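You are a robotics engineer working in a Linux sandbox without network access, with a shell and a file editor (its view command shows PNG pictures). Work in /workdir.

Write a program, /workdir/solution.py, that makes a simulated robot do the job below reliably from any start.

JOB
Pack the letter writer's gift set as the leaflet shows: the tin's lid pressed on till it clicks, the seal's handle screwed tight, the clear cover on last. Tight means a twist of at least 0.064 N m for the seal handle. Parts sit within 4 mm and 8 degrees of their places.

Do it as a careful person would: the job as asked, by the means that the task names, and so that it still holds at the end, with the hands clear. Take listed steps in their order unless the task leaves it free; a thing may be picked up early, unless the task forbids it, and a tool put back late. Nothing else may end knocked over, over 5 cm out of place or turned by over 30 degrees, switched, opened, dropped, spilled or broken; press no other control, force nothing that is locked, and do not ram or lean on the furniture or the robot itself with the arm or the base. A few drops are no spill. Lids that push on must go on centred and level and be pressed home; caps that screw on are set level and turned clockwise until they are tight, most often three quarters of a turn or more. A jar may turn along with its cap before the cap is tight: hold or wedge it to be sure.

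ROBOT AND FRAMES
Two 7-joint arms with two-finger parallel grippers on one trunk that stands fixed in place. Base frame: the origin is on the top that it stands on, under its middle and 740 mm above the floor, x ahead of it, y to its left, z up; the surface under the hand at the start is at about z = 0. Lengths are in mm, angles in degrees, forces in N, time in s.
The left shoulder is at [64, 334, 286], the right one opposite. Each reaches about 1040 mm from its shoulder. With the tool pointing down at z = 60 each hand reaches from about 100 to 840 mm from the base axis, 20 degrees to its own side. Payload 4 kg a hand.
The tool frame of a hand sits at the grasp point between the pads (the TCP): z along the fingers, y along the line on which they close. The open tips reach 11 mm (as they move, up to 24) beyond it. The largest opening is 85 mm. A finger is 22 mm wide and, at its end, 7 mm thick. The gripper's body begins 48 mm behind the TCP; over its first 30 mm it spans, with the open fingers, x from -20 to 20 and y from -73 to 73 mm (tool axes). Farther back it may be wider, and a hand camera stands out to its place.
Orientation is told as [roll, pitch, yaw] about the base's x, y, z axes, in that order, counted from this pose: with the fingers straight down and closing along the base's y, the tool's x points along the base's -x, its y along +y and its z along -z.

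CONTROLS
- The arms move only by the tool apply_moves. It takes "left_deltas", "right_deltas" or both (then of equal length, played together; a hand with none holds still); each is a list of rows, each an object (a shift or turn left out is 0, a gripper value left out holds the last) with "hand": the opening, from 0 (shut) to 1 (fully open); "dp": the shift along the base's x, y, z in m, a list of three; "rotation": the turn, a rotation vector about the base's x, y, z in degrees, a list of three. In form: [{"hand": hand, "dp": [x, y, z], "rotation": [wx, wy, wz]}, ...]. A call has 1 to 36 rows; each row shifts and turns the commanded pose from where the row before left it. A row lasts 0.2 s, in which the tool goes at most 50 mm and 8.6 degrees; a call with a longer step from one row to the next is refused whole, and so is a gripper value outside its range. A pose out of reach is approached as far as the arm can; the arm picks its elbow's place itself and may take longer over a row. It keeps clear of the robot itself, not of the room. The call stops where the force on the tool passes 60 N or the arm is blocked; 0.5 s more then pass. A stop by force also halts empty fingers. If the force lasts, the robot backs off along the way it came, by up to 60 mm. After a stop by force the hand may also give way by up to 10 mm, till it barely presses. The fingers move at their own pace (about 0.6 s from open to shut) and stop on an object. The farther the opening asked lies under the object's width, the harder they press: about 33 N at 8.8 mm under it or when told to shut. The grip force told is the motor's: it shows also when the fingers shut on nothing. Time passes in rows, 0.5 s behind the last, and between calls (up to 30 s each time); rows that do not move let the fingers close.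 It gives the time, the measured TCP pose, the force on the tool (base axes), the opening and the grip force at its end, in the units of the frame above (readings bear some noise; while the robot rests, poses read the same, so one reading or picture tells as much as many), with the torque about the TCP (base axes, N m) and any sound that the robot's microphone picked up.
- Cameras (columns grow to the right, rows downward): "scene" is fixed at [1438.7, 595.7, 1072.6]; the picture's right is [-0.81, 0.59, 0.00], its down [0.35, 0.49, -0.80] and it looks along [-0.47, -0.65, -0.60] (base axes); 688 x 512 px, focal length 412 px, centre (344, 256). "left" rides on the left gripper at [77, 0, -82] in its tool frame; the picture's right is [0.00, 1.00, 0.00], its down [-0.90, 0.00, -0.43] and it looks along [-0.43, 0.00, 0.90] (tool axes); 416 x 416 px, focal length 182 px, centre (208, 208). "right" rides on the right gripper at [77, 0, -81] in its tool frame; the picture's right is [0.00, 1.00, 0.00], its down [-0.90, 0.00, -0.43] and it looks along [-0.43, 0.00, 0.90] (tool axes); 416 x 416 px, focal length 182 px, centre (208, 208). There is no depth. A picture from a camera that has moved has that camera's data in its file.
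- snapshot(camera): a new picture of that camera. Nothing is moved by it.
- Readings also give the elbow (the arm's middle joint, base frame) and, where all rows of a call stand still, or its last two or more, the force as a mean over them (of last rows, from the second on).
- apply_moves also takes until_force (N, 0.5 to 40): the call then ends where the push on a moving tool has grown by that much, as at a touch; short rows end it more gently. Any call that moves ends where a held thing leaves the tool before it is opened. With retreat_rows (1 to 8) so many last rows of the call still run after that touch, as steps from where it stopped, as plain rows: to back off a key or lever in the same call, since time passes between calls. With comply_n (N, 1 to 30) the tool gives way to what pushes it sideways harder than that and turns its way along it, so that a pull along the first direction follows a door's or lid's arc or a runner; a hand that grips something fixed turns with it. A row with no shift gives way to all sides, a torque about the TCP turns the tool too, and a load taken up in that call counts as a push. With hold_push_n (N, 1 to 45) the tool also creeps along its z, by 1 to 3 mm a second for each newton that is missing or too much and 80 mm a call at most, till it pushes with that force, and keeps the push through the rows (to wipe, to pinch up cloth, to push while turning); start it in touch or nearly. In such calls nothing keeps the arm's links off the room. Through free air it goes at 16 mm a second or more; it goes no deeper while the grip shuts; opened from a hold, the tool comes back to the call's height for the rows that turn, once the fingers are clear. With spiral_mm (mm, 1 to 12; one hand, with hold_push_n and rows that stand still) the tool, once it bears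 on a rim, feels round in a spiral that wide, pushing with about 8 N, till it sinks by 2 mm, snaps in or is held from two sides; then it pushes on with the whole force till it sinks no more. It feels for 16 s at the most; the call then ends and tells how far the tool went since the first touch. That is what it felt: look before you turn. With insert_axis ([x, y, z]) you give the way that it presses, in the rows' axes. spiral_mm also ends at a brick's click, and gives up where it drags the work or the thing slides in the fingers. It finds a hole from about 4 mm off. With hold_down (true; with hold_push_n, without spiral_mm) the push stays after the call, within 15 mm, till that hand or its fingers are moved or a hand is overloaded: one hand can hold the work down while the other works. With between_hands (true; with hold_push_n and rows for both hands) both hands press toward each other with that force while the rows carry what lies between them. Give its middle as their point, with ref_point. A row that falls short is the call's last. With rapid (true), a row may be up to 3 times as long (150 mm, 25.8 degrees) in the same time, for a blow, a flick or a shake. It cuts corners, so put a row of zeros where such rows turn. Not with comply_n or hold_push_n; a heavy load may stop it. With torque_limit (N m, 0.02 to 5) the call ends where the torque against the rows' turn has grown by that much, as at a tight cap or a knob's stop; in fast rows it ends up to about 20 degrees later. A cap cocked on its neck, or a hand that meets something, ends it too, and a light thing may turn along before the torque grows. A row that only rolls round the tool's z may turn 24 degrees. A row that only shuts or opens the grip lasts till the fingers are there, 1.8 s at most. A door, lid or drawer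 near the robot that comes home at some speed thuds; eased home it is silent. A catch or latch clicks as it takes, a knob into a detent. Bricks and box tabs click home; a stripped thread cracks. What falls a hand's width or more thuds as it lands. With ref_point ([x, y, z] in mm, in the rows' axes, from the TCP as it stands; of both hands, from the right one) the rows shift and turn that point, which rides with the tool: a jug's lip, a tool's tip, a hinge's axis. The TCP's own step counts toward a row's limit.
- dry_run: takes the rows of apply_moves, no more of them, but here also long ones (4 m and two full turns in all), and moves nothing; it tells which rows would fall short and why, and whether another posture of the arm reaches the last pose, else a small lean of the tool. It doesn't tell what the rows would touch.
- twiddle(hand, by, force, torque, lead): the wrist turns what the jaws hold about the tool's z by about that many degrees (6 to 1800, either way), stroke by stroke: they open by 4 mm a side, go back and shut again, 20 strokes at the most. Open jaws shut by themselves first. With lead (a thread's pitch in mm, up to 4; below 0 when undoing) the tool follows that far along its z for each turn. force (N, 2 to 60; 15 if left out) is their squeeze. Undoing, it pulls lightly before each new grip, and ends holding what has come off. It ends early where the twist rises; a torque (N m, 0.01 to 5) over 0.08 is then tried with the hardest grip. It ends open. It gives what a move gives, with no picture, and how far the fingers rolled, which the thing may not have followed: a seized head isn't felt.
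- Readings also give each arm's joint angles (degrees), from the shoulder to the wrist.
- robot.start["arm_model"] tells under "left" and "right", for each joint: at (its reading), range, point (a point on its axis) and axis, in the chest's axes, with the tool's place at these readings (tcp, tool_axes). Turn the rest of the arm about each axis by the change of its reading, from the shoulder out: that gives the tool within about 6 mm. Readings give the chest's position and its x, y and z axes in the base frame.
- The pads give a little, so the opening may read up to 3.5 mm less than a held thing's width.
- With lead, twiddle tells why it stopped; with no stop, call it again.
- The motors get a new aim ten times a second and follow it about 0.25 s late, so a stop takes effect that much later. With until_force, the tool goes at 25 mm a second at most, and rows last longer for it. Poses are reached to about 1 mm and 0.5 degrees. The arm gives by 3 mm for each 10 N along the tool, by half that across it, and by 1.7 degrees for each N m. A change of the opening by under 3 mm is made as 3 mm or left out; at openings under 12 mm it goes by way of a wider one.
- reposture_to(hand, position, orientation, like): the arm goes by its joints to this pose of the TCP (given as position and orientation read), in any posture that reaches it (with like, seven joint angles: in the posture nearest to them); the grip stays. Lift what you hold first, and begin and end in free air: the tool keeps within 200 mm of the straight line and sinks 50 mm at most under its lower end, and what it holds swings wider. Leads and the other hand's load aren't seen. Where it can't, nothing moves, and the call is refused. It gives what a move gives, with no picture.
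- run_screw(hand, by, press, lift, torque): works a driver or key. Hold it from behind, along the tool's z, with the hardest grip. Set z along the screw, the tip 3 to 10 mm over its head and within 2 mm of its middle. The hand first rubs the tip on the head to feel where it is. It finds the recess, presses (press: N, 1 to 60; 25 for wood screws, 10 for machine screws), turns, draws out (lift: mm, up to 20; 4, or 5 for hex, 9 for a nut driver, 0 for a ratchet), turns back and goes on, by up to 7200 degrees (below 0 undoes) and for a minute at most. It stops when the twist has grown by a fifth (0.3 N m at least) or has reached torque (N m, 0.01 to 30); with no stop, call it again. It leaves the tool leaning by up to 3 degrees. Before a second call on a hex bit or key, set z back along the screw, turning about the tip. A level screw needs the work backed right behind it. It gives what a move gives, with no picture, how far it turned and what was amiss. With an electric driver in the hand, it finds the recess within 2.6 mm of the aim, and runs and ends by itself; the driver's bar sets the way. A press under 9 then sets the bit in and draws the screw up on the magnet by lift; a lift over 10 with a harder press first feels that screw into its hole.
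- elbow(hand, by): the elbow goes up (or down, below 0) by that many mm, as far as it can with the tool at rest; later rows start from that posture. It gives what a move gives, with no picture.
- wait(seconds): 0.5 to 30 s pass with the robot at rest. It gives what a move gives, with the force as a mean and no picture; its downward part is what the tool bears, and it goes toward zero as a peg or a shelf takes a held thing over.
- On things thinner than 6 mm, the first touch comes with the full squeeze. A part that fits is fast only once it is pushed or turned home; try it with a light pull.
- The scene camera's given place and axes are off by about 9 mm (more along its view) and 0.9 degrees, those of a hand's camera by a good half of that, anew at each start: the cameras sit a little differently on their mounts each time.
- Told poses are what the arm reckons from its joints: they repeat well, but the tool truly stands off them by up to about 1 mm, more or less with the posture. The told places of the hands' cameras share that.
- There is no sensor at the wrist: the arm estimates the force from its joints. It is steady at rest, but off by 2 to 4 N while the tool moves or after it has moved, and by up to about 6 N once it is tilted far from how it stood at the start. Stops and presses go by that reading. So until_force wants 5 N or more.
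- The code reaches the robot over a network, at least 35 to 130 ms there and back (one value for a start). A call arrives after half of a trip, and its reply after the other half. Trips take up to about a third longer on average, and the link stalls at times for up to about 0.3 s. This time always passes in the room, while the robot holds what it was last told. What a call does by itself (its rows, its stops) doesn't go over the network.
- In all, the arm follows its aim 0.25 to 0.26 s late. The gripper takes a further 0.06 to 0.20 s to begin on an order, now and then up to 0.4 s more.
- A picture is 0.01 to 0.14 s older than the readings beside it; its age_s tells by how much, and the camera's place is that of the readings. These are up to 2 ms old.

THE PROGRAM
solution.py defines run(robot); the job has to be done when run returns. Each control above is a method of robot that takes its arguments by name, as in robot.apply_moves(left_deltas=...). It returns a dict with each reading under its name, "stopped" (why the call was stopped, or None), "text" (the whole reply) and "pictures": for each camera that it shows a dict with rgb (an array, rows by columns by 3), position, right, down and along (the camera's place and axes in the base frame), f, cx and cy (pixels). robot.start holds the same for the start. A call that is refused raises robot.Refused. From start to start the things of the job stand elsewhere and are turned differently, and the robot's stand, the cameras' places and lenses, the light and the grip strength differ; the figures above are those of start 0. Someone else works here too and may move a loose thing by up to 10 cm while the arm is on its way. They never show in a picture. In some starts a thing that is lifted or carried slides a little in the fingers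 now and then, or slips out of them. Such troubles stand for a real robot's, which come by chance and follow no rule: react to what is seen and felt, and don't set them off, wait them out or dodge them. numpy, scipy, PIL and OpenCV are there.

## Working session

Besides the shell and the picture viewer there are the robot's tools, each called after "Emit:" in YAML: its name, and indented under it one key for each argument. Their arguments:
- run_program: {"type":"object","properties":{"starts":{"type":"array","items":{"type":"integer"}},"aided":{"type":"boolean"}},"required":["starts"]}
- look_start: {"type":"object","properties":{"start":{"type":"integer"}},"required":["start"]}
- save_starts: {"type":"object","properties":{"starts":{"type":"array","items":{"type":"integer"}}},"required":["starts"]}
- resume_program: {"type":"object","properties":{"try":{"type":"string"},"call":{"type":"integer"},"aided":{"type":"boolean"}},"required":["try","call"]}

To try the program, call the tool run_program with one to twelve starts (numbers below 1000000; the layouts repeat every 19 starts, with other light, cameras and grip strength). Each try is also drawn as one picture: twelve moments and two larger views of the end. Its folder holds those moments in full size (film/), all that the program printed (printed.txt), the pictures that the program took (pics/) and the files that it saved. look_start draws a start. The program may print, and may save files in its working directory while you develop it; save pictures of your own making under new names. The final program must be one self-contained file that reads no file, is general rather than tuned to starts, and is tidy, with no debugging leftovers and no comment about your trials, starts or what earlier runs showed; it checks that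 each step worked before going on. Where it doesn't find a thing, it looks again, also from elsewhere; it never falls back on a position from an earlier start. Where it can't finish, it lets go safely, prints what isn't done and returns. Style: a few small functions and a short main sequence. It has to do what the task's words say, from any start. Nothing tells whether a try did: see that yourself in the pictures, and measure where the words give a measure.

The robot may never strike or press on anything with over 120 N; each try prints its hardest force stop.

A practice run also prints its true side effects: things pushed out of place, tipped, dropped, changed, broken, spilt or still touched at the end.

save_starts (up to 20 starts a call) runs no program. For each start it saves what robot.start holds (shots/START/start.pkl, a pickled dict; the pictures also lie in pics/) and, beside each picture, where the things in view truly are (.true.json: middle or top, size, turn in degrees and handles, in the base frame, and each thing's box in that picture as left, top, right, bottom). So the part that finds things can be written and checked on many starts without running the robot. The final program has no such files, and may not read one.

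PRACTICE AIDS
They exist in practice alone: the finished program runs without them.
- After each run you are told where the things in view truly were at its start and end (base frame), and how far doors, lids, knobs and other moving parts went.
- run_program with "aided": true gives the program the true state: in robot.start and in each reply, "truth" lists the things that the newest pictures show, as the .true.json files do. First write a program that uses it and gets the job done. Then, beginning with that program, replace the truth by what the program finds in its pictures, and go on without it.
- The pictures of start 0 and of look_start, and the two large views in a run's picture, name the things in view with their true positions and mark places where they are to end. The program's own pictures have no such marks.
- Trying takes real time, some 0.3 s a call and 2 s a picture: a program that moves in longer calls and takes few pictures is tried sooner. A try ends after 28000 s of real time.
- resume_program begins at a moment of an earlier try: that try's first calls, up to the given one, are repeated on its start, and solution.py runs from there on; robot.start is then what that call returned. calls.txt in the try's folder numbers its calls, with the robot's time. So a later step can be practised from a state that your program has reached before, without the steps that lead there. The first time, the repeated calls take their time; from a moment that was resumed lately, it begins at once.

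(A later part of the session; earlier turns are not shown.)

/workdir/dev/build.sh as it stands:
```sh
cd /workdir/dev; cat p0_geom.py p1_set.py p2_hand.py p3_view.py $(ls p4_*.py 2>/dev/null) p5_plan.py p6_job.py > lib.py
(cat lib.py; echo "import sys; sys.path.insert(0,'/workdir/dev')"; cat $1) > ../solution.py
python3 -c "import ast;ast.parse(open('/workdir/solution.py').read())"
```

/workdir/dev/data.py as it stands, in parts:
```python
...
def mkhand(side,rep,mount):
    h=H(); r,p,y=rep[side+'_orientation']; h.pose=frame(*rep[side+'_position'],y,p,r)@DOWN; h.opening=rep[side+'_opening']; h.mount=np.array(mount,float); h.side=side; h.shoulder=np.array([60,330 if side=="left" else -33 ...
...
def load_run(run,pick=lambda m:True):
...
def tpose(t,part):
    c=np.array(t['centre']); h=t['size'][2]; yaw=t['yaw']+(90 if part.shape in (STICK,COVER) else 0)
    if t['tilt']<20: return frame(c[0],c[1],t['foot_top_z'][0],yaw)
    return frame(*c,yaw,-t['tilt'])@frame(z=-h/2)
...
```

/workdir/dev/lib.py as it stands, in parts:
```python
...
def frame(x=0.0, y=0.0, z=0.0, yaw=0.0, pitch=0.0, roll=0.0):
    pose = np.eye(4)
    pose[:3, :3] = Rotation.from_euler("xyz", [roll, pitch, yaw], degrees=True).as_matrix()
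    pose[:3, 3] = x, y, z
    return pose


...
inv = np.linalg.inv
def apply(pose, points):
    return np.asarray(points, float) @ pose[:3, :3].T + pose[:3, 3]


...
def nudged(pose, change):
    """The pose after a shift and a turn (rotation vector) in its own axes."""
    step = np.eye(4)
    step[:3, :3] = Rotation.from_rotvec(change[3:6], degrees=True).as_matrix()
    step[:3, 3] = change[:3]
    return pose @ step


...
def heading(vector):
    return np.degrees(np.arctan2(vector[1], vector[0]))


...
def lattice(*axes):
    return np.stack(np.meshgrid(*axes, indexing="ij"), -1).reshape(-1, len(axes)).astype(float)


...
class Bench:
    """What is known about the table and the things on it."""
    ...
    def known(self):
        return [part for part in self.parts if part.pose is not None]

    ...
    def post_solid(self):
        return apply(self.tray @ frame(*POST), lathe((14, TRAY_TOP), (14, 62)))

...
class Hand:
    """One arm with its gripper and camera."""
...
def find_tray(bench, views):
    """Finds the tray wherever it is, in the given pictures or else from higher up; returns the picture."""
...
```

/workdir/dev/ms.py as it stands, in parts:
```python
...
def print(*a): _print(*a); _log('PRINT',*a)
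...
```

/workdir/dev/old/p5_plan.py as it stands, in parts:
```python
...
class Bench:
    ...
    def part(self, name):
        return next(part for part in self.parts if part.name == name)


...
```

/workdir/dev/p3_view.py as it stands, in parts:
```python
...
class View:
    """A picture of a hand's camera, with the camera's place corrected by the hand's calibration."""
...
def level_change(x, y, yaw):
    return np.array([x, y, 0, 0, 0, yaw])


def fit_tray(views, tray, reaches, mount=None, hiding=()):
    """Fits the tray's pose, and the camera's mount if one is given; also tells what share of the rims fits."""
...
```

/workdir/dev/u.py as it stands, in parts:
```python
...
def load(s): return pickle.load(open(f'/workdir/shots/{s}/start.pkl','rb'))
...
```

```bash
cd /workdir/dev; cat p5_plan.py; cat u.py main.py
```

```text
# ---------------------------------------------------------------- free room and ways through it

MARGIN_COSTS = {14.0: 0.0, 8.0: 0.4, 4.0: 1.6, 1.5: 5.0}
HEADROOM = 19.0


class Terrain:
    """The height of all that stands on the table, as one map for each margin kept round things."""
    CORNER, CELLS = np.array([-400, -1000]), (1600, 2000)

    def __init__(self, bench, leave_out=()):
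        left_out = [part.name for part in leave_out]
        solids = bench.fixtures() + [solid + [0, 0, 1.5] for part in bench.known() if part.name not in left_out
                                     for solid in part.solids()]
        self.unknown = max([part.shape.size[2] + 2.0 for part in bench.missing()], default=0.0)
        if bench.leaflet is None:
            self.unknown = TALLEST
        else:
            beyond = apply(bench.tray, block(900, 300, TALLEST) + [0, WORK_AREA[1][1] + 195, 0])
            solids += [*bench.tray_solids(), bench.post_solid(), beyond]
        self.maps = {margin: np.zeros(self.CELLS, np.float32) for margin in MARGIN_COSTS}
        for solid in sorted(solids, key=lambda solid: solid[:, 2].max()):
            hull = cv2.convexHull(np.round((solid[:, :2] - self.CORNER)[:, ::-1] * 8).astype(np.int32))
            for margin, heights in self.maps.items():
                cv2.fillConvexPoly(heights, hull, solid[:, 2].max(), shift=3)
                cv2.polylines(heights, [hull], True, solid[:, 2].max(), round(2 * margin), shift=3)

    def lack(self, points, margin=14.0, floor=0.0):
        """How far the points have to rise to be on top of everything."""
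        rows, columns = np.clip(np.round(points[:, :2] - self.CORNER), 0, np.subtract(self.CELLS, 1)).astype(int).T
        return np.max(np.maximum(self.maps[margin][rows, columns], floor) - points[:, 2])

    def cramp(self, hand, pose, opening):
        """How tight it is for the hand at a pose; infinite where it would touch."""
        points = hand.hull(pose, opening)
        return next((cost for margin, cost in MARGIN_COSTS.items() if self.lack(points, margin) < 0), np.inf)

    def safe_height(self, hand, pose, load):
        """How high the tool has to travel here; an empty hand keeps above where any small part might be."""
        points = hand.hull(pose, load.width if load else hand.jaws)
        if load:
            length, width, height = load.part.shape.size
            sides = [np.linspace(-size / 2, size / 2, int(size / 20) + 2) for size in (length, width)]
            points = np.vstack([points, apply(pose @ load.hold, lattice(*sides, (0, 0.7 * height)))])
        return pose[2, 3] + HEADROOM + self.lack(points, floor=max(self.unknown, 0.0 if load else 50.0))

    def hover(self, hand, pose, load=None):
        return at_height(pose, max(self.safe_height(hand, pose, load), pose[2, 3]))

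    def routes(self, hand, start, goal, load=None):
        """Ways straight up, across and straight down to the goal, the shortest and lowest first."""
        found = []
        for bulge in (0, 70, -70, 150, -150, 250):
            poses = hand.swing(start, goal, bulge, CAREFUL if load else BRISK)
            heights = maximum_filter1d([self.safe_height(hand, pose, load) for pose in poses], 3)
            heights = np.minimum(np.maximum.accumulate(heights), np.maximum.accumulate(heights[::-1])[::-1])
            poses = [at_height(pose, max(height, pose[2, 3])) for pose, height in zip(poses, heights)]
            if all(map(hand.reaches, poses[1:])):
                way = [*poses[:1] * 2 * bool(poses[0][2, 3] > start[2, 3] + 1), *poses[1:],
                       *[poses[-1], goal] * bool(poses[-1][2, 3] > goal[2, 3] + 0.01)]
                length = sum(np.linalg.norm((b - a)[:3, 3]) for a, b in itertools.pairwise([start, *way]))
                found.append((length + 4 * bool(load) * heights.mean(), way))
        return [way for _, way in sorted(found, key=lambda option: option[0])]


def make_way(bench, hand=None):
    """Sends all hands but the given one back to their own sides, and that one too if its arm has to be put right."""
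    for other in bench.hands:
        if other is not hand or other.flipped and not other.load:
            if np.linalg.norm((other.pose - other.home)[:3, 3]) > 10:
                follow(other, Terrain(bench).routes(other, other.aim, other.home))
            if other.flipped:
                other.unflip()


def follow(hand, routes):
    way = next(filter(hand.can_follow, routes), None)
    if way is None:
        raise Trouble(f"the {hand.side} hand has no way there")
    hand.move(*way)


def travel(bench, hand, goal):
    make_way(bench, hand)
    follow(hand, Terrain(bench).routes(hand, hand.aim, goal))


def carry(bench, hand, target):
    """Brings the held part over a pose, clear of all that is there."""
    make_way(bench, hand)
    terrain = Terrain(bench, [hand.load.part])
    goal = terrain.hover(hand, target @ inv(hand.load.hold), hand.load)
    follow(hand, terrain.routes(hand, hand.aim, goal, hand.load))


def look_at(bench, spot, height, hands=None, yaw=None, beyond=0.0):
    """A picture of a spot, with the tool at about that height and yaw and the camera over the spot or beyond it."""
    terrain, options = Terrain(bench), []
    for hand, rise, turn, slant in itertools.product(hands or bench.hands, (0, 40, 90), range(-180, 180, 20), (0, 60)):
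        pose = frame(*spot[:2], height + rise, (yaw or 0.0) + turn) @ frame(CAMERA_AHEAD - beyond - slant) @ DOWN
        cost = hand.strain(pose) + rise / 40 + slant / 30 + gap(hand.pose, pose) / 500
        if np.isfinite(cost) and terrain.safe_height(hand, pose, None) < pose[2, 3] + 6:
            options.append((cost + (yaw is not None) * abs(turn) / 40, hand, pose))
    for _, hand, pose in sorted(options, key=lambda option: option[0])[:10]:
        make_way(bench, hand)
        way = next(filter(hand.can_follow, terrain.routes(hand, hand.aim, pose)[:2]), None)
        if way:
            hand.move(*way)
            return hand.look()
    raise Trouble("no hand can look there")


# ---------------------------------------------------------------- choosing a grip

@dataclass
class Plan:
    part: Part
    hand: Hand
    grasp: np.ndarray       # the tool's pose
    width: float            # between the part's faces
    span: float             # across the part as it lies
    hold: np.ndarray        # the part's pose in the tool's frame
    target: np.ndarray      # the part's pose at the end
    direct: bool            # whether that is its place in the tray


def squared(part):
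    """The poses that the part may have once the fingers have turned a pair of its faces upright."""
    pose, attitudes = part.pose, [part.pose]
    if part.shape is STICK:
        attitudes = [frame(yaw=heading(pose[:, 0]), pitch=-np.degrees(np.arcsin(pose[2, 0])))]
    elif part.lies():
        yaws = range(0, 180, 30) if tilt(pose) > 170 else [heading(pose[:, 2])]
        attitudes = [frame(yaw=yaw, pitch=tilt(pose)) for yaw in yaws]
    return [part.centred(attitude, apply(pose, part.shape.bulk)) for attitude in attitudes]


def grasps(part):
    """Tool poses that take the part between the pads, as (cost, pose, width, span, hold)."""
    shape, corners = part.shape, np.vstack(part.solids())
    if part.lies():
        turns, leans = (0, 180), (-50, -42, -34, -26, -12, 0, 12, 26, 40, 50, 60)
        height, below = shape.waist, min(shape.widths[0] / 2 - 1.5, 11)
    else:
        turns, leans = range(0, 360, 90 if len(shape.widths) > 1 else 30), (0, -15, 15, -30, 30)
        height, below = shape.pinch + 5, 5
    rises = (0, 3.5) if part.is_settled() else (0, 3.5, 7)
    for pose, turn, lean, rise in itertools.product(squared(part), turns, leans, rises):
        width = shape.widths[turn // 90 % len(shape.widths)]
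        depth = (below - rise - 11 * np.sin(np.radians(abs(lean)))) / np.cos(np.radians(lean))
        middle = frame(*apply(pose, [0, 0, height]), heading(pose[:, 1]) - 90 + turn, lean)
        grasp = middle @ DOWN @ frame(z=depth - tip_reach(width))
        span = np.clip(np.ptp(corners @ grasp[:3, 1]), width, min(1.4 * width, FULL_OPENING - 10))
        cost = 2 * (rise + span / min(shape.widths)) + (not part.lies()) * abs(lean) / 5
        yield cost, grasp, width, span, inv(grasp) @ pose


def over_tray(pose, width):
    """The tool pose, raised if need be so that the fingertips stay off the tray's top."""
    return shifted(pose, z=max(TRAY_TOP + 1.3 - apply(pose, finger_points(width))[:, 2].min(), 0.0))


def ranked_plans(bench, part, hands, targets, direct):
    """All ways to take the part to one of the targets, the best first."""
    around, there = Terrain(bench, [part]), Terrain(bench, [part, *bench.beneath(part) * direct])
    steepest = 5 if direct and part.shape is HANDLE else 35 if direct else 66
    found = []
    for hand, (cost, grasp, width, span, hold) in itertools.product(hands, grasps(part)):
        cost += max(hand.strain(grasp), hand.strain(shifted(grasp, z=100))) + gap(hand.pose, grasp) / 1000
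        cost += around.cramp(hand, grasp, span + 10)
        cost += 2 * sum(plan.hand is hand and np.abs(plan.grasp - grasp)[:3, :3].max() < 0.2 for plan in part.failed)
        for target in targets if np.isfinite(cost) else ():
            end = over_tray(target @ inv(hold), width) if direct else target @ inv(hold)
            yaw, lean, roll = tool_angles(end)
            if abs(roll) < 25 and abs(lean) < steepest and np.isfinite(hand.strain(end)):
                extra = hand.strain(end) + there.cramp(hand, end, width + 6) + gap(grasp, end) / 500 + abs(roll) / 3
                extra += max(abs(lean), abs(tool_angles(grasp)[1])) / 10 + abs(wrap(yaw - tool_angles(grasp)[0])) / 300
                found.append((cost + extra, Plan(part, hand, grasp, width, span, hold, target, direct)))
    return [plan for cost, plan in sorted(found, key=lambda option: option[0]) if np.isfinite(cost)]


def is_feasible(bench, plan):
    """Whether the arm can go through the whole of a plan."""
    hand, terrain = plan.hand, Terrain(bench, [plan.part])
    make_way(bench, hand)
    there = terrain.routes(hand, hand.aim, plan.grasp)
    onward = terrain.routes(hand, plan.grasp, plan.target @ inv(plan.hold), Load(plan.part, plan.width, plan.hold))
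    return bool(there and onward) and hand.can_follow(there[0] + onward[0])


def free_spots(bench, part):
    """Roomy spots on the table between the part and the tray."""
    terrain, radius = Terrain(bench, [part]), max(part.shape.size[:2]) / 2 + 22
    disc = np.vstack([ring(share * radius, 1.0) for share in (0.2, 0.6, 1.0)])
    spots = [spot for spot in apply(bench.tray, lattice(np.arange(-60, 181, 30), np.arange(-360, 421, 30), [0]))
             if terrain.lack(spot + disc) < 0]
    spots.sort(key=lambda spot: np.linalg.norm(spot - part.middle()) + np.linalg.norm(spot - bench.tray[:3, 3]))
    return spots[:18:3]


def options(bench, part, hands, stage):
    """Plans that bring the part into its place (stage 0), or to a free spot, upright (1) or on its side (2)."""
    if stage == 0:
        turns = part.shape.turns or 12
        targets = [bench.place(part) @ frame(yaw=360 * i / turns) for i in range(turns)]
        return ranked_plans(bench, part, hands, targets, True)[:8]
    attitude = part.on_table(frame(pitch=min(part.shape.rests, key=lambda rest: abs(rest - 90 * (stage - 1)))))
    attitude = shifted(attitude, *-part.middle(attitude)[:2])
    targets = [frame(*spot, yaw) @ attitude for spot in free_spots(bench, part) for yaw in range(0, 360, 45)]
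    return ranked_plans(bench, part, hands, targets, False)[:60:4]


def plan_move(bench, part, hands, aside=False):
    """The most useful move that the arm can make and that leads on to the next, or None."""
    for stage in (0, 1) if part.is_settled() and not part.lies() and not aside else (1, 2):
        for plan in options(bench, part, hands, stage):
            leads_on = stage == 0 or options(bench, replace(part, pose=plan.target), bench.hands, stage - 1)
            if leads_on and is_feasible(bench, plan):
                return plan
    return None


def next_move(bench, part):
    """A plan for the part or, if no hand can get at it, one that takes a neighbour out of the way."""
    def clearance(other):
        return np.linalg.norm(other.middle() - part.middle()) - max(other.shape.size) / 2

    neighbours = [other for other in bench.known() if other is not part and not other.packed and clearance(other) < 70]
    for thing in [part, *sorted(neighbours, key=clearance)]:
        if plan := plan_move(bench, thing, bench.hands, aside=thing is not part):
            return plan
    part.lose()
    raise Trouble("no hand can take it where it lies")
import pickle, json, numpy as np, cv2
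from PIL import Image
def load(s): return pickle.load(open(f'/workdir/shots/{s}/start.pkl','rb'))
def truth(s): return {t['name']:t for t in json.load(open(f'/workdir/shots/{s}/pics/000_scene.true.json'))['things']}
def ray(p,u,v):
    return np.array(p['along'])+np.array(p['right'])*(u-p['cx'])/p['f']+np.array(p['down'])*(v-p['cy'])/p['f']
def hit(p,u,v,z=0):
    r=ray(p,u,v); o=np.array(p['position']); return o+r*(z-o[2])/r[2]
def proj(p,X):
    d=np.asarray(X,float)-np.array(p['position']); w=d@np.array(p['along'])
    return np.stack([p['cx']+p['f']*(d@np.array(p['right']))/w,p['cy']+p['f']*(d@np.array(p['down']))/w],-1)
def ortho(p,x0,x1,y0,y1,z=0,res=1):
    X,Y=np.meshgrid(np.arange(x0,x1,res),np.arange(y0,y1,res),indexing='ij')
    uv=proj(p,np.stack([X,Y,np.full(X.shape,z)],-1)).astype(np.float32)-0.5
    return cv2.remap(p['rgb'],uv[...,0],uv[...,1],cv2.INTER_CUBIC)
def pic(path):
    p=json.load(open(path[:-4]+'.json')); p={k:(np.array(v) if isinstance(v,list) else v) for k,v in p.items()}
    p['rgb']=np.array(Image.open(path).convert('RGB')); return p
def save(a,name): Image.fromarray(np.ascontiguousarray(a).astype(np.uint8)).save(name)

import rec as _rec, traceback as _tb, time as _time
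_log=_rec.log; _R={}
def _err(part,pose=None):
    t=_R['r'].truth.get(part.name); pose=part.pose if pose is None else pose
    if t is None or pose is None: return None
    d=part.middle(pose)-np.array(t['centre']); sh=part.shape; a=0
    if t['tilt']<20 and sh.turns: a=wrap((heading(pose[:,0])-t['yaw']-(90 if sh in (STICK,COVER) else 0))*sh.turns)/sh.turns
    return np.r_[d,a].round(1).tolist(), t['tilt']
def _true(b,p):
    t=_R['r'].truth.get(p.name)
    return t and ('true',apply(inv(b.tray),t['centre']).round(0).tolist(),t['tilt'],'fit tilt',p.pose is not None and round(tilt(p.pose)))
def _wrap(name,after=None,tag=None):
    f=globals()[name]
    def g(*a,**k):
        r=_R['r']; old=r.tag
        if tag: r.tag=tag
        try: out=f(*a,**k)
        finally: r.tag=old
        if after: after(out,*a,**k)
        return out
    globals()[name]=g
_wrap('calibrate',lambda o,b,h:_log('CAL',h.side,h.mount.round(2),b.tray[:2,3].round(2),round(heading(b.tray[:,0]),2),0),'cal')
_wrap('survey',lambda o,b,ps:_log('SEARCH',*[f'\n     {p.name} {_err(p)}' for p in ps]),'survey')
_wrap('look_round',None,'round')
_wrap('find_fallen',lambda o,b,p,v,c,e:_log('SEARCH ;',p.name,'ROUND',len(v),np.round(c).tolist(),_err(p),_true(b,p),p.pose is not None and p.is_settled()))
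_wrap('plan_move',lambda o,b,p,*a,**k:_log('PLAN',p.name,*((o.hand.side,'w',o.width,round(o.span),'direct',o.direct,tool_angles(o.grasp).round(0),o.grasp[:3,3].round(1)) if o else ['NONE'])))
_wrap('look_closely',lambda o,b,pl:_log('   close',_err(pl.part)),'close')
_wrap('is_still_there',lambda o,b,h,p:_log('   still',o,_err(p)),'sighted')
_wrap('pick',lambda o,b,pl:_log('   hold',pl.hand.load.hold[:3,3].round(1)))
_wrap('refit_tray',lambda o,b,v,*a:_log('   tray',o,b.tray[:2,3].round(1).tolist(),round(heading(b.tray[:,0]),1),'load',v.hand.load and _err(v.hand.load.part)))
_wrap('insert',None,'above')
_wrap('sits_in_place',lambda o,b,h,p:_log('   SITS',p.name,o,_err(p)),'placed')
_like=Sight.likeness
def _likeness(s,pose,*a,**k):
    out=_like(s,pose,*a,**k)
    if _R['r'].tag in('sighted','placed'): _log('   like',round(out,2),'shown',round(s.shown(pose),2))
    return out
Sight.likeness=_likeness
_feel=Hand.feel
def _f(s,pose):
    out=_feel(s,pose); _log('   felt',(s.pose-pose)[:3,3].round(1)); return out
Hand.feel=_f
_print=print
def print(*a): _print(*a); _log('PRINT',*a)
_run=run
def run(robot):
    _R['r']=_rec.Rec(robot)
    try: _run(_R['r'])
    except Exception: _log(_tb.format_exc()); raise
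```

```bash
cd /workdir/dev; cat p6_job.py; cat t14.py t55.py
```

```text
# ---------------------------------------------------------------- looking round

RIMS_FITTING = 0.5

# Spots in the tray's frame, with the tool's height: to calibrate from, to see it all, and to search closely.
CALIBRATION = (40, -80, 170), (60, 90, 200), (0, 0, 110), (30, -70, 170)
OVERVIEW = (100, -300, 220), (130, -30, 220), (110, 220, 220), (80, 400, 220), (-110, 330, 220)
COMBING = [(x, y, 160) for x in (200, 30, -170) for y in range(-400, 500, 210)[::1 if x != 30 else -1]]


def looks(bench, spots, hands=None, yaws=itertools.repeat(None), beyond=0.0):
    """Pictures of those of the spots (x, y and the tool's height) that a hand can look at."""
    for spot, yaw in zip(spots, yaws):
        with suppress(Trouble):
            yield look_at(bench, spot, spot[2], hands, yaw, beyond)


def wrist_yaws(hand, spot, turns):
    """The tool's yaws over a spot for some turns of the last joint, beginning on the side where it is."""
    return heading(spot - hand.shoulder) + 180.0 + np.copysign(1, hand.last_joint) * np.array(turns)


def refit_tray(bench, view, guesses=None, enough=RIMS_FITTING):
    """Moves the tray to the best fit near where it was, or near the guesses; tells whether the picture shows it."""
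    before, fits = bench.tray, []
    for guess, change in itertools.product(guesses or [before], lattice((0, -5, 5), (0, -5, 5), (0, -3, 3))):
        bench.move_tray(nudged(guess, level_change(*change)))
        solids = [apply(part.pose, solid) for part in bench.known() for solid in part.shape.solids]
        fits.append(fit_tray([view], bench.tray, (4, 2.5, 1.5), hiding=[*solids, bench.post_solid()]))
        if fits[-1][2] > 0.75:
            break
    tray, _, share = max(fits, key=lambda fit: fit[2])
    bench.move_tray(tray if share > enough else before)
    return share > enough


def find_tray(bench, views):
    """Finds the tray wherever it is, in the given pictures or else from higher up; returns the picture."""
    for view in itertools.chain(views, looks(bench, [(x, y, 330) for x in (430, 600) for y in (-100, 150, -330)])):
        guesses = [pose for pose in (bench.tray, *search_tray(view)) if pose is not None]
        if refit_tray(bench, view, guesses, RIMS_FITTING if view.hand.mount.any() else 0.3):
            return view
    raise Trouble("the tray is nowhere to be seen")


def calibrate(bench, hand):
    """Finds how the hand's camera sits, from views of the tray with the wrist turned different ways."""
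    for rise in (0, 20, 50):
        yaws = wrist_yaws(hand, bench.tray[:3, 3], (100, 35, -30, -95))
        spots = apply(bench.tray, np.multiply(CALIBRATION, [1, -np.sign(hand.shoulder[1]), 1]))
        views = list(looks(bench, spots + [0, 0, rise], [hand], yaws))
        if len(views) > 1:
            tray, mount, share = fit_tray(views, bench.tray, (10, 8, 5, 3, 2, 1.5), hand.mount)
            if share > 0.7:
                bench.tray, hand.mount = tray, mount
                learn_colours(views, tray)
                return views
        find_tray(bench, reversed(views))
    raise Trouble(f"the {hand.side} camera could not be calibrated")


def get_bearings(bench, pictures):
    """Finds the tray and the leaflet, calibrates both cameras and looks for all parts."""
    view = find_tray(bench, [View(pictures[hand.side], hand) for hand in reversed(bench.hands)])
    learn_colours([view], bench.tray)
    bench.leaflet = find_leaflet([view], bench.tray)
    views = [view for hand in bench.hands for view in calibrate(bench, hand)]
    bench.leaflet = find_leaflet(views, bench.tray)
    survey(bench, bench.parts)


def survey(bench, parts):
    """Looks for parts over the whole table, then more closely."""
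    views = []
    for spots in (OVERVIEW, COMBING):
        views += looks(bench, apply(bench.tray, spots))
        find_parts(bench, bench.missing(), views)
        if all(part.pose is not None for part in parts):
            return


def look_round(bench, part, spot, enough=MERIT_ENOUGH):
    """Looks for a part from three sides of a spot and, if it shows far off, from three sides of where it shows."""
    for hand in bench.hands:
        hand.jaws = FULL_OPENING
    for _ in range(2):
        hand = min(bench.hands, key=lambda hand: np.linalg.norm(hand.wrist(frame(*spot) @ DOWN)))
        over = [*spot[:2], 75 + part.shape.size[2] + TRAY_TOP]
        views = list(looks(bench, [over] * 3, None, wrist_yaws(hand, spot, (115, 0, -115)), 90))
        if len(views) < 2:
            return
        if bench.beside_tray(spot) < 50:
            refit_tray(bench, views[0])
        find_fallen(bench, part, views, spot, enough)
        if part.pose is None or np.linalg.norm((part.middle() - spot)[:2]) < 70:
            return
        spot = part.middle()


def search(bench, part):
    """Looks for a part round where it last was, then on the tray, then everywhere; at last a poor match will do."""
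    for spot in () if part.last_seen is None else (part.last_seen, bench.tray[:3, 3]):
        look_round(bench, part, spot)
        if part.pose is not None:
            return
    survey(bench, [part])
    if part.pose is not None:
        look_round(bench, part, part.middle())
    if part.pose is None and part.last_seen is not None:
        look_round(bench, part, part.last_seen, WORTH_A_TRY)


def look_closely(bench, plan):
    """Measures a part on the table and its neighbours from straight above; returns the plan made anew."""
    part, expected = plan.part, plan.part.middle()
    height = 150 if part.shape is COVER else 75 + expected[2]
    view = look_at(bench, expected, height, [plan.hand], tool_angles(plan.grasp)[0])
    near = [other for other in bench.known() if other.is_settled() and np.linalg.norm(other.middle() - expected) < 150
            and Sight(bench, view, other).shown(other.pose) > 0.7]
    find_parts(bench, near + bench.missing(), [view])
    if part.pose is None or np.linalg.norm(part.middle() - expected) > 20:
        raise Trouble("it is not where it was")
    plan = plan_move(bench, part, [plan.hand], aside=not plan.direct)
    if plan is None:
        raise Trouble("this hand can't take it after all")
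    return plan


# ---------------------------------------------------------------- handling a part

ATTEMPTS = 12
THREAD = 1000.0     # degrees that the handle turns, at least, before it is tight
NUDGES = (0, 0), (1, 0), (-1, 0), (0, 1), (0, -1), (2, 0), (-2, 0)


def is_still_there(bench, hand, part):
    """Whether a new picture from where the hand is agrees with the part's pose."""
    sight = Sight(bench, hand.look(), part)
    pose = fit_part([sight], part.pose, RESTING if part.is_settled() else PLUMB)
    across = np.linalg.norm(np.cross(part.middle(pose) - part.middle(), unit(part.middle() - sight.view.eye)))
    if sight.shown(pose) < 0.4:
        return True
    return across < 5 and gap(pose, part.pose) < 15 and sight.likeness(pose, marked=False) > 0.4


def pick(bench, plan):
    """Takes the part, making sure that it is still there and that the fingers have it."""
    part, hand = plan.part, plan.hand
    hand.jaws = plan.span + 10
    tips = apply(plan.grasp, finger_points(plan.width))[:, 2].min()
    travel(bench, hand, shifted(plan.grasp, z=np.vstack(part.solids())[:, 2].max() + 8 - tips))
    if not is_still_there(bench, hand, part):
        part.lose()
        raise Trouble("it is no longer there")
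    if hand.feel(plan.grasp) > 3:
        raise Trouble("something is in the fingers' way")
    hand.grip(plan.width - 9)
    if not plan.width - 5 < hand.opening < plan.span + 3:
        raise Trouble("the fingers missed it")
    hold = plan.hold.copy()
    hold[::2, 3] = (inv(hand.pose) @ plan.grasp @ hold)[::2, 3]     # across the fingers, they centre it
    hand.load = Load(part, plan.width, hold)


def insert(bench, hand, seat):
    """Lowers the held part into its seat on the tray; where it meets a rim, lifts it and tries a little aside."""
    load = hand.load
    carry(bench, hand, bench.tray @ seat)
    above = hand.aim[2, 3]
    for nudge in NUDGES:
        view = hand.look()
        if load.part.shape is COVER:
            load.hold = inv(hand.pose) @ fit_cover(view, load.part.pose)
        if not refit_tray(bench, view):
            raise Trouble("the tray is not where it was")
        end = bench.tray @ seat @ inv(load.hold) @ frame(*nudge)
        if hand.feel(at_height(end, above - 5)) < 2:
            hand.feel(over_tray(shifted(end, z=-3), load.width))
        if hand.pose[2, 3] - over_tray(end, load.width)[2, 3] < load.part.shape.slack:
            return
        hand.move(at_height(hand.aim, above))
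    raise Trouble("it does not go in")


def set_down(bench, hand, target):
    """Stands the held part at a pose and lets go."""
    carry(bench, hand, target)
    hand.feel(shifted(target, z=-4) @ inv(hand.load.hold))
    part = hand.load.part
    let_go(bench, hand)
    part.pose = target


def let_go(bench, hand):
    """Opens the fingers a little and lifts them clear."""
    hand.load = None
    if hand.jaws < hand.opening + 3:
        hand.grip(hand.opening + 6)
    hand.move(Terrain(bench).hover(hand, shifted(hand.aim, z=15)))


def screw_tight(hand):
    """Turns the held handle until the twist is well past tight; a stop before the thread's end is tried again."""
    hand.load, turned, was_tight = None, 0.0, False
    for _ in range(5):
        text = hand.call("twiddle", hand=hand.side, by=1440, force=15, torque=0.1, lead=1.0)["text"]
        hand.aim, hand.jaws = hand.pose, hand.opening
        rolled, tight = float(re.search(r"rolled: ([-\d.]+)", text)[1]), "rose to the torque" in text
        turned += rolled
        if tight and (turned > THREAD or was_tight and rolled < 20):
            return
        was_tight = tight
    raise Trouble("it does not get tight")


def press_home(bench, hand, lid):
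    """Presses on the lid's middle with the shut fingertips, harder and harder, until it clicks."""
    hand.grip(0)
    middle = apply(bench.place(lid), [0, 0, lid.shape.size[2] + tip_reach(0)])
    top = frame(*middle, tool_angles(hand.aim)[0]) @ DOWN
    hand.move(shifted(top, z=10))
    hand.feel(shifted(top, z=-6))
    for force in (20, 32, 45):
        hand.play([hand.aim] * 10, hold_push_n=force)
        if hand.clicked:
            break
    hand.play([shifted(hand.aim, z=40)])
    hand.aim = hand.pose
    if not hand.clicked:
        raise Trouble("it does not click")


def sits_in_place(bench, hand, part):
    """Whether a picture from where the hand is shows the part in its place."""
    view = hand.look()
    before = bench.tray
    refit_tray(bench, view)
    part.pose = bench.tray @ inv(before) @ part.pose
    return Sight(bench, view, part).likeness(part.pose, spill=0.0, marked=False) > LIKE_ENOUGH


def put_in(bench, plan):
    """Seats the held part, fastens it if it is the handle or the lid, and checks it."""
    part, hand, origin, seat = plan.part, plan.hand, plan.part.pose, inv(bench.tray) @ plan.target
    hand.clicked = False
    try:
        insert(bench, hand, seat)
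    except Trouble:
        if hand.load:
            set_down(bench, hand, origin)
            part.lose()
            find_tray(bench, looks(bench, apply(bench.tray, [(0, 0, 220)])))
        raise
    part.pose = bench.tray @ seat
    if part.shape is HANDLE:
        screw_tight(hand)
        part.pose = shifted(part.pose, z=-3)
    let_go(bench, hand)
    if part.shape is LID:
        press_home(bench, hand, part)
    part.packed = sits_in_place(bench, hand, part)
    if not part.packed:
        part.lose()
        raise Trouble("it does not sit in its place")


def free_hands(bench):
    """Sets down whatever a hand still holds, and lifts the fingers from among the things."""
    for hand in bench.hands:
        if hand.load:
            with suppress(Trouble):
                hand.feel(shifted(hand.aim, z=-(hand.aim @ hand.load.hold)[2, 3] - 3))
        if hand.load or Terrain(bench).safe_height(hand, hand.aim, None) > hand.aim[2, 3] + 10:
            let_go(bench, hand)


def make_move(bench, plan):
    """Carries out a plan, after a close look; a part that did not rest on the table has to be found anew afterwards."""
    part, settled = plan.part, plan.part.is_settled()
    try:
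        if settled:
            plan = look_closely(bench, plan)
        pick(bench, plan)
        if plan.direct:
            put_in(bench, plan)
        else:
            set_down(bench, plan.hand, plan.target)
    except Trouble:
        part.failed.append(plan)
        raise
    finally:
        if not settled:
            part.lose()


def pack(bench, part):
    """Finds the part and brings it to its place, by way of a free spot if it must be stood up or passed on."""
    for _ in range(ATTEMPTS):
        if part.packed or not all(other.packed for other in bench.beneath(part)):
            return
        try:
            free_hands(bench)
            if part.pose is None:
                search(bench, part)
            if part.failed:
                make_way(bench)
            if part.pose is None:
                return print(f"{part.name}: not found")
            make_move(bench, next_move(bench, part))
        except Trouble as trouble:
            print(f"{part.name}: {trouble}")


def run(robot):
    bench = Bench([Hand(robot, side) for side in ("left", "right")])
    *contents, cover = bench.parts
    try:
        get_bearings(bench, robot.start["pictures"])
        for part in contents:
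            pack(bench, part)
        for part in [part for part in contents if not part.packed]:
            print(f"{part.name}: tried again, out of the leaflet's order")
            pack(bench, part)
        if all(part.packed for part in contents):
            pack(bench, cover)
        free_hands(bench)
        make_way(bench)
    except Trouble as trouble:
        print(trouble)
    undone = [part.name for part in bench.parts if not part.packed]
    print("Not packed: " + ", ".join(undone) if undone else "The gift set is packed.")
import sys,os
if os.environ.get('OLD'): import lib_old; sys.modules['lib']=lib_old
from data import *
import time,pickle,lib,copy
T=pickle.load(open('trays.pkl','rb'))
class R:
    class Refused(Exception): pass
    def __init__(s,st):
        s.start=st; s.rep={k:v for k,v in st.items() if k not in('pictures','arm_model')}; s.rep['text']=''; s.rows=0; s.calls=0; s.hands={}
    def dry_run(s,**kw):
        (k,rows),=kw.items(); assert len(rows)<=36,len(rows)
        return {'text':'every row is in reach'}
    def apply_moves(s,**kw):
        k=[k for k in kw if 'deltas' in k][0]; side=k.split('_')[0]; h=s.hands[side]; P=h.pose.copy(); assert 1<=len(kw[k])<=36
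        q=h.last_joint; 
        for r in kw[k]:
            assert np.linalg.norm(r['dp'])<=0.05 and np.linalg.norm(r['rotation'])<=8.6,r
            P[:3,3]+=np.array(r['dp'])*1000; P[:3,:3]=Rotation.from_rotvec(r['rotation'],degrees=True).as_matrix()@P[:3,:3]
            q=q+wrap(h.polar(P)[3]-q); assert abs(q)<172,q
        s.rows+=len(kw[k]); s.calls+=1
        y,p,r_=tool_angles(P); s.rep[side+'_position']=P[:3,3].tolist(); s.rep[side+'_orientation']=[r_,p,y]; s.rep[side+'_joint angles']=[0]*6+[q*h.spin]
        s.rep[side+'_opening']=max(kw[k][-1]['hand']*85,getattr(s,'w',0))
        s.rep[side+"_gripper_force"]=30; s.rep["stopped"]=None; return dict(s.rep)
Hand.look=lambda s:None
Hand.lift_elbow=lambda s:None
Hand.unflip=lambda s:None
for s in map(int,sys.argv[1:]):
    st=u.load(s); r=R(st); b=Bench([Hand(r,k) for k in ('left','right')]); r.hands={h.side:h for h in b.hands}; t=time.time()
    h=b.hands[1]; v=View(st['pictures']['right'],h); b.tray=frame(T[s][0],T[s][1],0,T[s][3]); learn_colours([v],b.tray); b.leaflet=find_leaflet([v],b.tray)
    out=[]
    for hand in b.hands:
        yaws = wrist_yaws(hand, b.tray[:3, 3], (100, 35, -30, -95))
        spots = apply(b.tray, np.multiply(CALIBRATION, [1, -np.sign(hand.shoulder[1]), 1]))
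        out.append([round(hand.pose[2,3]) for _ in looks(b,spots,[hand],yaws)])
    out.append(len(list(looks(b,apply(b.tray,OVERVIEW))))); out.append(r.rows)
    print(s,*out,flush=True)
    tr={k.replace('small ',''):v for k,v in u.truth(s).items()}
    for p in b.parts:
        if p.name in tr:
            p.pose=tpose(tr[p.name],p); p.pose=p.on_table(frame(*p.pose[:3,3],heading(p.pose[:,2]),84) if p.shape is HANDLE and tilt(p.pose)>20 else p.pose)
        else: print('  no truth',p.name)
    for p in b.parts:
        if p.pose is None: continue
        for att in range(4):
            t=time.time(); r0=r.rows
            try:
                plan=next_move(b,p); t1=time.time()-t; q=plan.part
                e=q.middle(); look_at(b,e,150 if q.shape is COVER else 75+e[2],[plan.hand],tool_angles(plan.grasp)[0]); zl=plan.hand.pose[2,3]-e[2]
                plan=plan_move(b,q,[plan.hand],aside=not plan.direct); hand=plan.hand
                hand.jaws=plan.span+10; tips = apply(plan.grasp, finger_points(plan.width))[:, 2].min()
                travel(b, hand, shifted(plan.grasp, z=np.vstack(q.solids())[:, 2].max() + 8 - tips)); hand.feel(plan.grasp); r.w=plan.width; hand.grip(plan.width-9)
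                cr=Terrain(b,[q]).cramp(hand,plan.grasp,plan.width+10); q0=hand.last_joint
                hold=inv(plan.grasp)@q.pose; hand.load=Load(q,plan.width,hold); carry(b,hand,plan.target); end=plan.target@inv(hold); end=over_tray(end,plan.width) if plan.direct else end; hand.feel(end); r.w=0
                cr2=Terrain(b,[q,*b.beneath(q)]).cramp(hand,end,plan.width+6)
                let_go(b,hand); q.pose=plan.target; q.packed=plan.direct
                if not plan.direct or cr>1.7 or abs(tool_angles(plan.grasp)[1])>1 or zl>120 and p.shape is not COVER or plan.width==70:
                    print(f'   {q.name[:12]:12} {hand.side[0]} w={plan.width} direct={plan.direct:d} lean={tool_angles(plan.grasp)[1]:.0f}/{tool_angles(end)[1]:.0f} q={q0:.0f}/{hand.last_joint:.0f} cramp={cr}/{cr2} zl={zl:.0f} rows={r.rows-r0} t={t1:.1f}',flush=True)
                if p.packed: break
            except Trouble as e:
                print('   FAIL',p.name,e); p.pose=b.place(p); p.packed=True; break
from data import *
import t49,time,t51
ref=t49.ref
T=frame(419.2,-98.3,0,-4.7); b=Bench(mkbench(load_run('026_start107',lambda m:m['tag']=='cal')).hands); b.tray=T
for p in b.parts[:-1]: p.pose=b.place(p); p.packed=True
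for n in (590,623,684,777,871,931):
    v=t49.official('025_start107',n,ref); G=search_tray(v); b.move_tray(shifted(T,60,40)); t=time.time(); find_tray(b,[v]); L=inv(T)@b.tray
    print(n,[((inv(T)@g)[:2,3].round().tolist(),round(heading((inv(T)@g)[:,0]))) for g in G],'->',L[:2,3].round(1),f'{time.time()-t:.1f}s')
rng=np.random.default_rng(0)
V=[v for v in t51.views() if v.tag=='above']
for v in V:
    t=time.time(); Q=fit_cover(v,t51.tp(v.t)); t=time.time()-t; E=[]
    for i in range(4):
        P=nudged(Q,rng.uniform(-1,1,6)*[9,9,5,3,3,6]); R=fit_cover(v,P); d=inv(Q)@R; E.append(round(np.abs(apply(d,block(158,238,68))-block(158,238,68)).max(),1))
    print(v.run,f'{t:.1f}s',E)
for n in (554,558,562,566,570,574,579,648,652,656,660,664,668,672):
    v=t49.official('025_start107',n,ref); Q=fit_cover(v,frame(*v.tool[:2,3],v.tool[2,3]-96.5,-4.7)); print(n,(inv(v.tool)@Q)[:3,3].round(1),Rotation.from_matrix((inv(T)@Q)[:3,:3]).as_euler("xyz",degrees=True).round(1))
```

```bash
cd /workdir/dev; cat data.py; ls ../shots | tr '\n' ' '; cat > t56.py <<'E'
from data import *
import time,pickle,lib,os
T=pickle.load(open('trays.pkl','rb'))
lib.looks=lambda *a,**k: iter(())
class R:
    def __init__(s,st): s.start=st
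for s in sorted(map(int,os.listdir('/workdir/shots'))):
    st=u.load(s); r=R(st); b=Bench([Hand(r,k) for k in ('left','right')]); t=time.time()
    try:
        v=find_tray(b,[View(st['pictures'][h.side],h) for h in reversed(b.hands)])
    except Trouble as e:
        print(s,e); continue
    share=fit_tray([v],b.tray,(1.5,),hiding=[b.post_solid()])[2]
    if s in T:
        L=inv(frame(T[s][0],T[s][1],0,T[s][3]))@b.tray
        print(s,v.hand.side,L[:2,3].round(1),round(heading(L[:,0]),1),round(share,2),f'{time.time()-t:.1f}s',flush=True)
    else: print(s,v.hand.side,b.tray[:2,3].round(1),round(heading(b.tray[:,0]),1),round(share,2),'no truth',flush=True)
E
sh build.sh /dev/null; python3 t56.py
```

```text
import glob,pickle,types
from lib import *
from PIL import Image
import u
class H: pass
def mkhand(side,rep,mount):
    h=H(); r,p,y=rep[side+'_orientation']; h.pose=frame(*rep[side+'_position'],y,p,r)@DOWN; h.opening=rep[side+'_opening']; h.mount=np.array(mount,float); h.side=side; h.shoulder=np.array([60,330 if side=="left" else -330,286.]); return h
def cals(run):
    out={}
    for l in open(f'{run}/log.txt'):
        if l.startswith('CAL'):
            w=l.replace('[',' ').replace(']',' ').split(); n=[float(x) for x in w[2:]]
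            out[w[1]]=(np.array(n[:6]),frame(n[6],n[7],0,n[8]))
    return out
def load_run(run,pick=lambda m:True):
    run=sorted(glob.glob(f"/workdir/runs/{run}*"))[0]
    f=sorted((x for x in glob.glob(run+'/pics/*.png') if '/000_' not in x),key=lambda x:int(x.split('/')[-1].split('_')[0])); meta=pickle.load(open(run+'/meta.pkl','rb')); c=cals(run); V=[]
    for k,(x,m) in enumerate(zip(f,meta)):
        if not pick(m): continue
        v=View(dict(m['pic'],rgb=np.array(Image.open(x).convert('RGB'))),mkhand(m['side'],m['rep'],c[m['side']][0])); v.meta=m; v.file=x; v.k=k; v.tray=c[m['side']][1]; V.append(v)
    for side in c:
        W=[View(dict(m['pic'],rgb=np.array(Image.open(x).convert('RGB'))),mkhand(side,m['rep'],c[side][0])) for x,m in zip(f,meta) if m['tag']=='cal' and m['side']==side]
        learn_colours(W,c[side][1])
        for v in V:
            if v.hand.side==side: v.hand.table_colour,v.hand.tray_colour=W[0].hand.table_colour,W[0].hand.tray_colour
    return V
def start_views(s):
    st=u.load(s); return [View(st['pictures'][k],mkhand(k,st,np.zeros(6))) for k in ('left','right')]
def tpose(t,part):
    c=np.array(t['centre']); h=t['size'][2]; yaw=t['yaw']+(90 if part.shape in (STICK,COVER) else 0)
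    if t['tilt']<20: return frame(c[0],c[1],t['foot_top_z'][0],yaw)
    return frame(*c,yaw,-t['tilt'])@frame(z=-h/2)
def tile(ims,out,cols,scale=1,labels=None):
    ims=[cv2.resize(np.clip(i,0,255).astype(np.uint8),None,fx=scale,fy=scale,interpolation=cv2.INTER_CUBIC if scale>1 else cv2.INTER_AREA) for i in ims]
    h=max(i.shape[0] for i in ims); w=max(i.shape[1] for i in ims); S=np.zeros((-(-len(ims)//cols)*h,cols*w,3),np.uint8)
    for k,i in enumerate(ims):
        if i.ndim==2: i=np.dstack([i]*3)
        i=np.ascontiguousarray(i)
        if labels: cv2.putText(i,str(labels[k]),(2,12),0,0.42,(255,255,0),1)
        S[k//cols*h:k//cols*h+i.shape[0],k%cols*w:k%cols*w+i.shape[1]]=i
    Image.fromarray(S).save('/workdir/pics/'+out)
def mkbench(V):
    b=Bench([mkhand(s,u.load(0),np.zeros(6)) for s in ('left','right')]); b.tray=V[-1].tray; b.leaflet=find_leaflet([v for v in V if v.meta['tag']=='cal'],b.tray); return b
def err(part,t):
    T=tpose(t,part); d=part.middle()-np.array(t['centre']); sh=part.shape
    if t['tilt']>20 or tilt(part.pose)>20: a=np.degrees(np.arccos(np.clip(T[:3,2]@part.pose[:3,2],-1,1)))
    elif sh.turns: a=wrap((heading(part.pose[:,0])-heading(T[:,0]))*sh.turns)/sh.turns
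    else: a=0
    return np.r_[d,a]
0 1 10 11 12 13 14 15 16 17 18 2 3 4 5 6 7 8 9 0 right [0.2 0.7] 0.0 0.9 0.4s
1 right [0.2 0.5] -0.1 0.95 0.4s
2 right [-1.2 -0.1] -0.1 0.64 1.0s
3 right [-0. -0.] -0.0 1.0 0.4s
4 right [0.9 0.1] -0.5 0.77 1.0s
5 right [0.1 0.1] -0.1 0.9 0.4s
6 right [-0.8  0.4] -0.3 0.97 0.4s
7 right [-1.3  2.2] -0.5 0.58 1.0s
8 right [ 1.5 -0.2] -0.1 0.79 0.4s
9 right [ 0.9 -0.3] -0.4 0.89 0.4s
10 right [0.6 1.1] -0.2 0.56 1.0s
11 right [-1.8  2.3] -0.3 0.58 1.0s
12 right [-0.3 -0.4] 0.0 0.65 1.0s
13 right [0.2 0.3] -0.0 0.92 0.4s
14 right [ 0.6 -2.3] -0.1 0.75 0.4s
15 right [-0.2 -0.7] -0.0 0.71 1.1s
16 right [ 0.2 -0.4] -0.3 0.99 0.4s
17 right [2.4 3.3] -0.6 0.42 1.0s
18 right [-0.3 -0. ] 0.0 0.97 0.4s
```

```bash
cd /workdir/dev; ls ../runs | tr '\n' ' '; echo; ls ../runs/*/meta.pkl | wc -l; cat rec.py | head -60; cat t49.py; df -h /workdir | tail -1
```

```text
002_start0 003_start0 004_start0 005_start0 006_start0 007_start0 008_start0 009_start15 009_start4 009_start9 010_start0 010_start15 010_start7 011_start0 012_start0 013_start11 013_start14 013_start17 013_start2 013_start4 013_start8 014_start1 014_start10 014_start3 014_start5 014_start6 014_start9 015_start12 015_start13 015_start16 015_start18 016_start26 016_start31 016_start34 017_start12 017_start15 017_start7 018_start14 018_start18 018_start6 019_start18 020_start18 021_start18 021_start2 021_start4 021_start6 022_start2 023_start12 023_start14 023_start4 023_start7 024_start101 024_start102 024_start103 024_start104 024_start105 024_start106 025_start107 025_start108 025_start109 025_start110 025_start111 025_start112 025_start113 025_start114 025_start115 025_start116 025_start117 025_start118 026_start107 
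42
import pickle, time, numpy as np
def log(*a):
    with open('log.txt','a') as f: print(*a,file=f)
class Rec:
    """Development wrapper: logs calls and keeps the truth beside each picture."""
    def __init__(s,r): s.r=r; s.start=r.start; s.Refused=r.Refused; s.truth={}; s.meta=[]; s.tag=''; s.n=0; s.last=r.start; s.upd(r.start); s.t0=time.time()
    def upd(s,rep):
        for t in rep.get('truth') or []: s.truth[t['name'].replace('small ','')]=t
    def __getattr__(s,name):
        f=getattr(s.r,name)
        def g(**kw):
            t=time.time()
            try: rep=f(**kw)
            except s.Refused as e: log('REFUSED',name,e); raise
            s.upd(rep)
            if name!='dry_run': s.n+=1
            if name=='snapshot':
                c=kw['camera']; s.meta.append(dict(tag=s.tag,side=c,n=s.n,truth=dict(s.truth),rep={k:v for k,v in s.last.items() if k not in('pictures','truth','text')},pic={k:v for k,v in rep['pictures'][c].items() if k!='rgb'}))
                pickle.dump(s.meta,open('meta.pkl','wb')); log(f'#{s.n} snap {len(s.meta)-1} {c} {s.tag}')
            elif name=='dry_run': log('   dry',list(kw)[0][:5],rep['text'][:260].replace('\n',' | '),f'{time.time()-t:.1f}')
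            else:
                s.last=rep
                side=kw.get('hand') or ('left' if 'left_deltas' in kw else 'right'); rows=kw.get(side+'_deltas',[])
                extra=[l for l in rep['text'].split('\n') if not l.startswith(('left','right','chest','clock'))]
                log(f"#{s.n} [{rep['clock']:.0f}|{time.time()-s.t0:.0f}] {name[:5]} {side} n={len(rows)} { {k:v for k,v in kw.items() if 'deltas' not in k and k!='hand'} or ''} p={rep[side+'_position']} o={rep[side+'_orientation']} F={rep[side+'_wrist_force']} op={rep[side+'_opening']} g={rep[side+'_gripper_force']} q={[round(q) for q in rep[side+'_joint angles']]} {' | '.join(extra)}")
            return rep
        return g
from data import *
import json
V=load_run('026_start107',lambda m:m['n']>280)
ref=V[-1]; CAM=inv(ref.tool)@ref.told
def official(run,n,like,opening=25.5):
    f=f'/workdir/runs/{run}/pics/{n:03d}_{like.hand.side}'; j=json.load(open(f+'.json')); T=np.eye(4); T[:3]=np.array([j[k] for k in('right','down','along','position')]).T
    h=H(); h.__dict__.update(like.hand.__dict__); h.pose=T@inv(inv(like.tool)@like.told); h.opening=opening
    return View(dict(j,rgb=np.array(Image.open(f+'.png').convert('RGB'))),h)
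def draw(v,lines,s=3):
    im=cv2.resize(np.clip(v.rgb,0,255).astype(np.uint8),None,fx=s,fy=s,interpolation=cv2.INTER_CUBIC)
    for pts,c in lines:
        for p in (v.project(pts)+.5)*s-.5:
            if np.abs(p).max()<5000: cv2.circle(im,(int(round(p[0])),int(round(p[1]))),1,c,-1)
    return im[:330*s]
def rect(l,w,z,sp=8): 
    r=rectangle_rim(0,0,l,w,sp); return np.c_[r[:,:2],np.full(len(r),z)]
def coverlines(P): return [(apply(P,rect(158,238,0)),(0,0,255)),(apply(P,rect(158,238,68)),(0,200,0)),(apply(P,rect(155.2,15.8,67.5,5)),(0,0,0)),(apply(P,ring(12.9,89)),(0,0,0))]
if __name__=='__main__':
    b=Bench([]); c=b.parts[-1]; ims=[]
    for v in V:
        if v.meta['tag'] in('close','above') and 'clear cover' in v.meta['truth'] and v.meta['n']>286:
            t=v.meta['truth']['clear cover']; print(v.k,v.meta['tag'],t); ims.append(draw(v,coverlines(tpose(t,c)),2))
    tile(ims[:2],'a.png',2)
/dev/vda        252G  4.0G   78G   5% /
```

```bash
cd /workdir/dev; cat > t57.py <<'E'
from data import *
import sys,time
for run in sys.argv[1:]:
    V=load_run(run,lambda m:m['tag'] in('cal','above','placed','round'))
    b=Bench([mkhand(s,u.load(0),np.zeros(6)) for s in ('left','right')]); b.tray=V[0].tray
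    out={}
    for v in V:
        if v.meta['tag']=='cal': continue
        tr=v.meta['truth']
        if not tr: break
        for p in b.parts: p.pose=tpose(tr[p.name],p) if p.name in tr else None
        solids = [apply(part.pose, solid) for part in b.known() for solid in part.shape.solids]
        fits=[fit_tray([v],nudged(b.tray,level_change(*c)),(4,2.5,1.5),hiding=[*solids,b.post_solid()]) for c in lattice((0,-5,5),(0,),(0,-3,3))]
        T,_,sh=max(fits,key=lambda f:f[2])
        if sh>0.6 and v.meta['tag']!='round': b.tray=T
        out.setdefault(v.meta['tag'],[]).append(sh)
    print(run,{k:(len(x),np.sort(x)[:5].round(2).tolist()) for k,x in out.items()},flush=True)
E
python3 t57.py 023_start12 023_start14 023_start4 023_start7 026_start107 021_start18 021_start2 021_start4 021_start6 018_start14 017_start15 015_start13 015_start16 014_start1 014_start10 014_start3
```

```text
023_start12 {'above': (17, [0.8, 0.83, 0.89, 0.92, 0.94]), 'placed': (16, [0.87, 0.88, 0.91, 0.94, 0.95])}
023_start14 {'above': (16, [0.91, 0.96, 0.97, 0.98, 0.98]), 'placed': (16, [0.79, 0.86, 0.96, 0.98, 0.98]), 'round': (12, [0.0, 0.0, 0.01, 0.3, 0.3])}
023_start4 {'above': (16, [0.89, 0.92, 0.94, 0.96, 0.96]), 'placed': (16, [0.83, 0.88, 0.9, 0.95, 0.96])}
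023_start7 {'above': (16, [0.88, 0.89, 0.89, 0.93, 0.93]), 'placed': (16, [0.7, 0.79, 0.85, 0.88, 0.93])}
026_start107 {'above': (20, [0.61, 0.68, 0.68, 0.71, 0.76]), 'placed': (16, [0.64, 0.68, 0.8, 0.85, 0.86]), 'round': (6, [0.49, 0.92, 0.96, 0.98, 1.0])}
021_start18 {'above': (27, [0.64, 0.75, 0.76, 0.78, 0.83]), 'placed': (16, [0.75, 0.84, 0.85, 0.85, 0.87]), 'round': (66, [0.41, 0.46, 0.46, 0.54, 0.65])}
021_start2 {'above': (16, [0.65, 0.9, 0.92, 0.94, 0.95]), 'placed': (16, [0.88, 0.93, 0.97, 0.97, 0.98]), 'round': (54, [0.54, 0.68, 0.68, 0.72, 0.81])}
021_start4 {'above': (16, [0.89, 0.89, 0.9, 0.9, 0.91]), 'placed': (16, [0.87, 0.88, 0.88, 0.89, 0.91]), 'round': (33, [0.0, 0.0, 0.0, 0.25, 0.39])}
021_start6 {'round': (51, [0.41, 0.59, 0.65, 0.72, 0.78]), 'above': (14, [0.92, 0.97, 0.98, 0.98, 0.99]), 'placed': (13, [0.94, 0.96, 0.97, 0.98, 0.99])}
018_start14 {'above': (16, [0.84, 0.92, 0.93, 0.97, 1.0]), 'placed': (16, [0.64, 0.8, 0.96, 0.96, 0.98]), 'round': (51, [0.86, 0.88, 0.89, 0.9, 0.91])}
017_start15 {'round': (75, [0.0, 0.0, 0.09, 0.09, 0.12]), 'above': (28, [0.35, 0.58, 0.61, 0.64, 0.69]), 'placed': (16, [0.83, 0.84, 0.86, 0.88, 0.88])}
015_start13 {'above': (23, [0.78, 0.79, 0.79, 0.87, 0.87]), 'placed': (16, [0.83, 0.84, 0.87, 0.89, 0.9])}
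015_start16 {'above': (16, [0.8, 0.94, 0.94, 0.95, 0.98]), 'placed': (16, [0.76, 0.9, 0.91, 0.92, 0.94])}
014_start1 {'above': (16, [0.57, 0.88, 0.94, 0.98, 0.98]), 'placed': (16, [0.6, 0.64, 0.9, 0.9, 0.93])}
014_start10 {'above': (18, [0.86, 0.9, 0.91, 0.92, 0.95]), 'placed': (16, [0.86, 0.89, 0.89, 0.89, 0.91])}
014_start3 {'above': (20, [0.61, 0.69, 0.69, 0.8, 0.83]), 'placed': (16, [0.7, 0.73, 0.74, 0.75, 0.84])}
```

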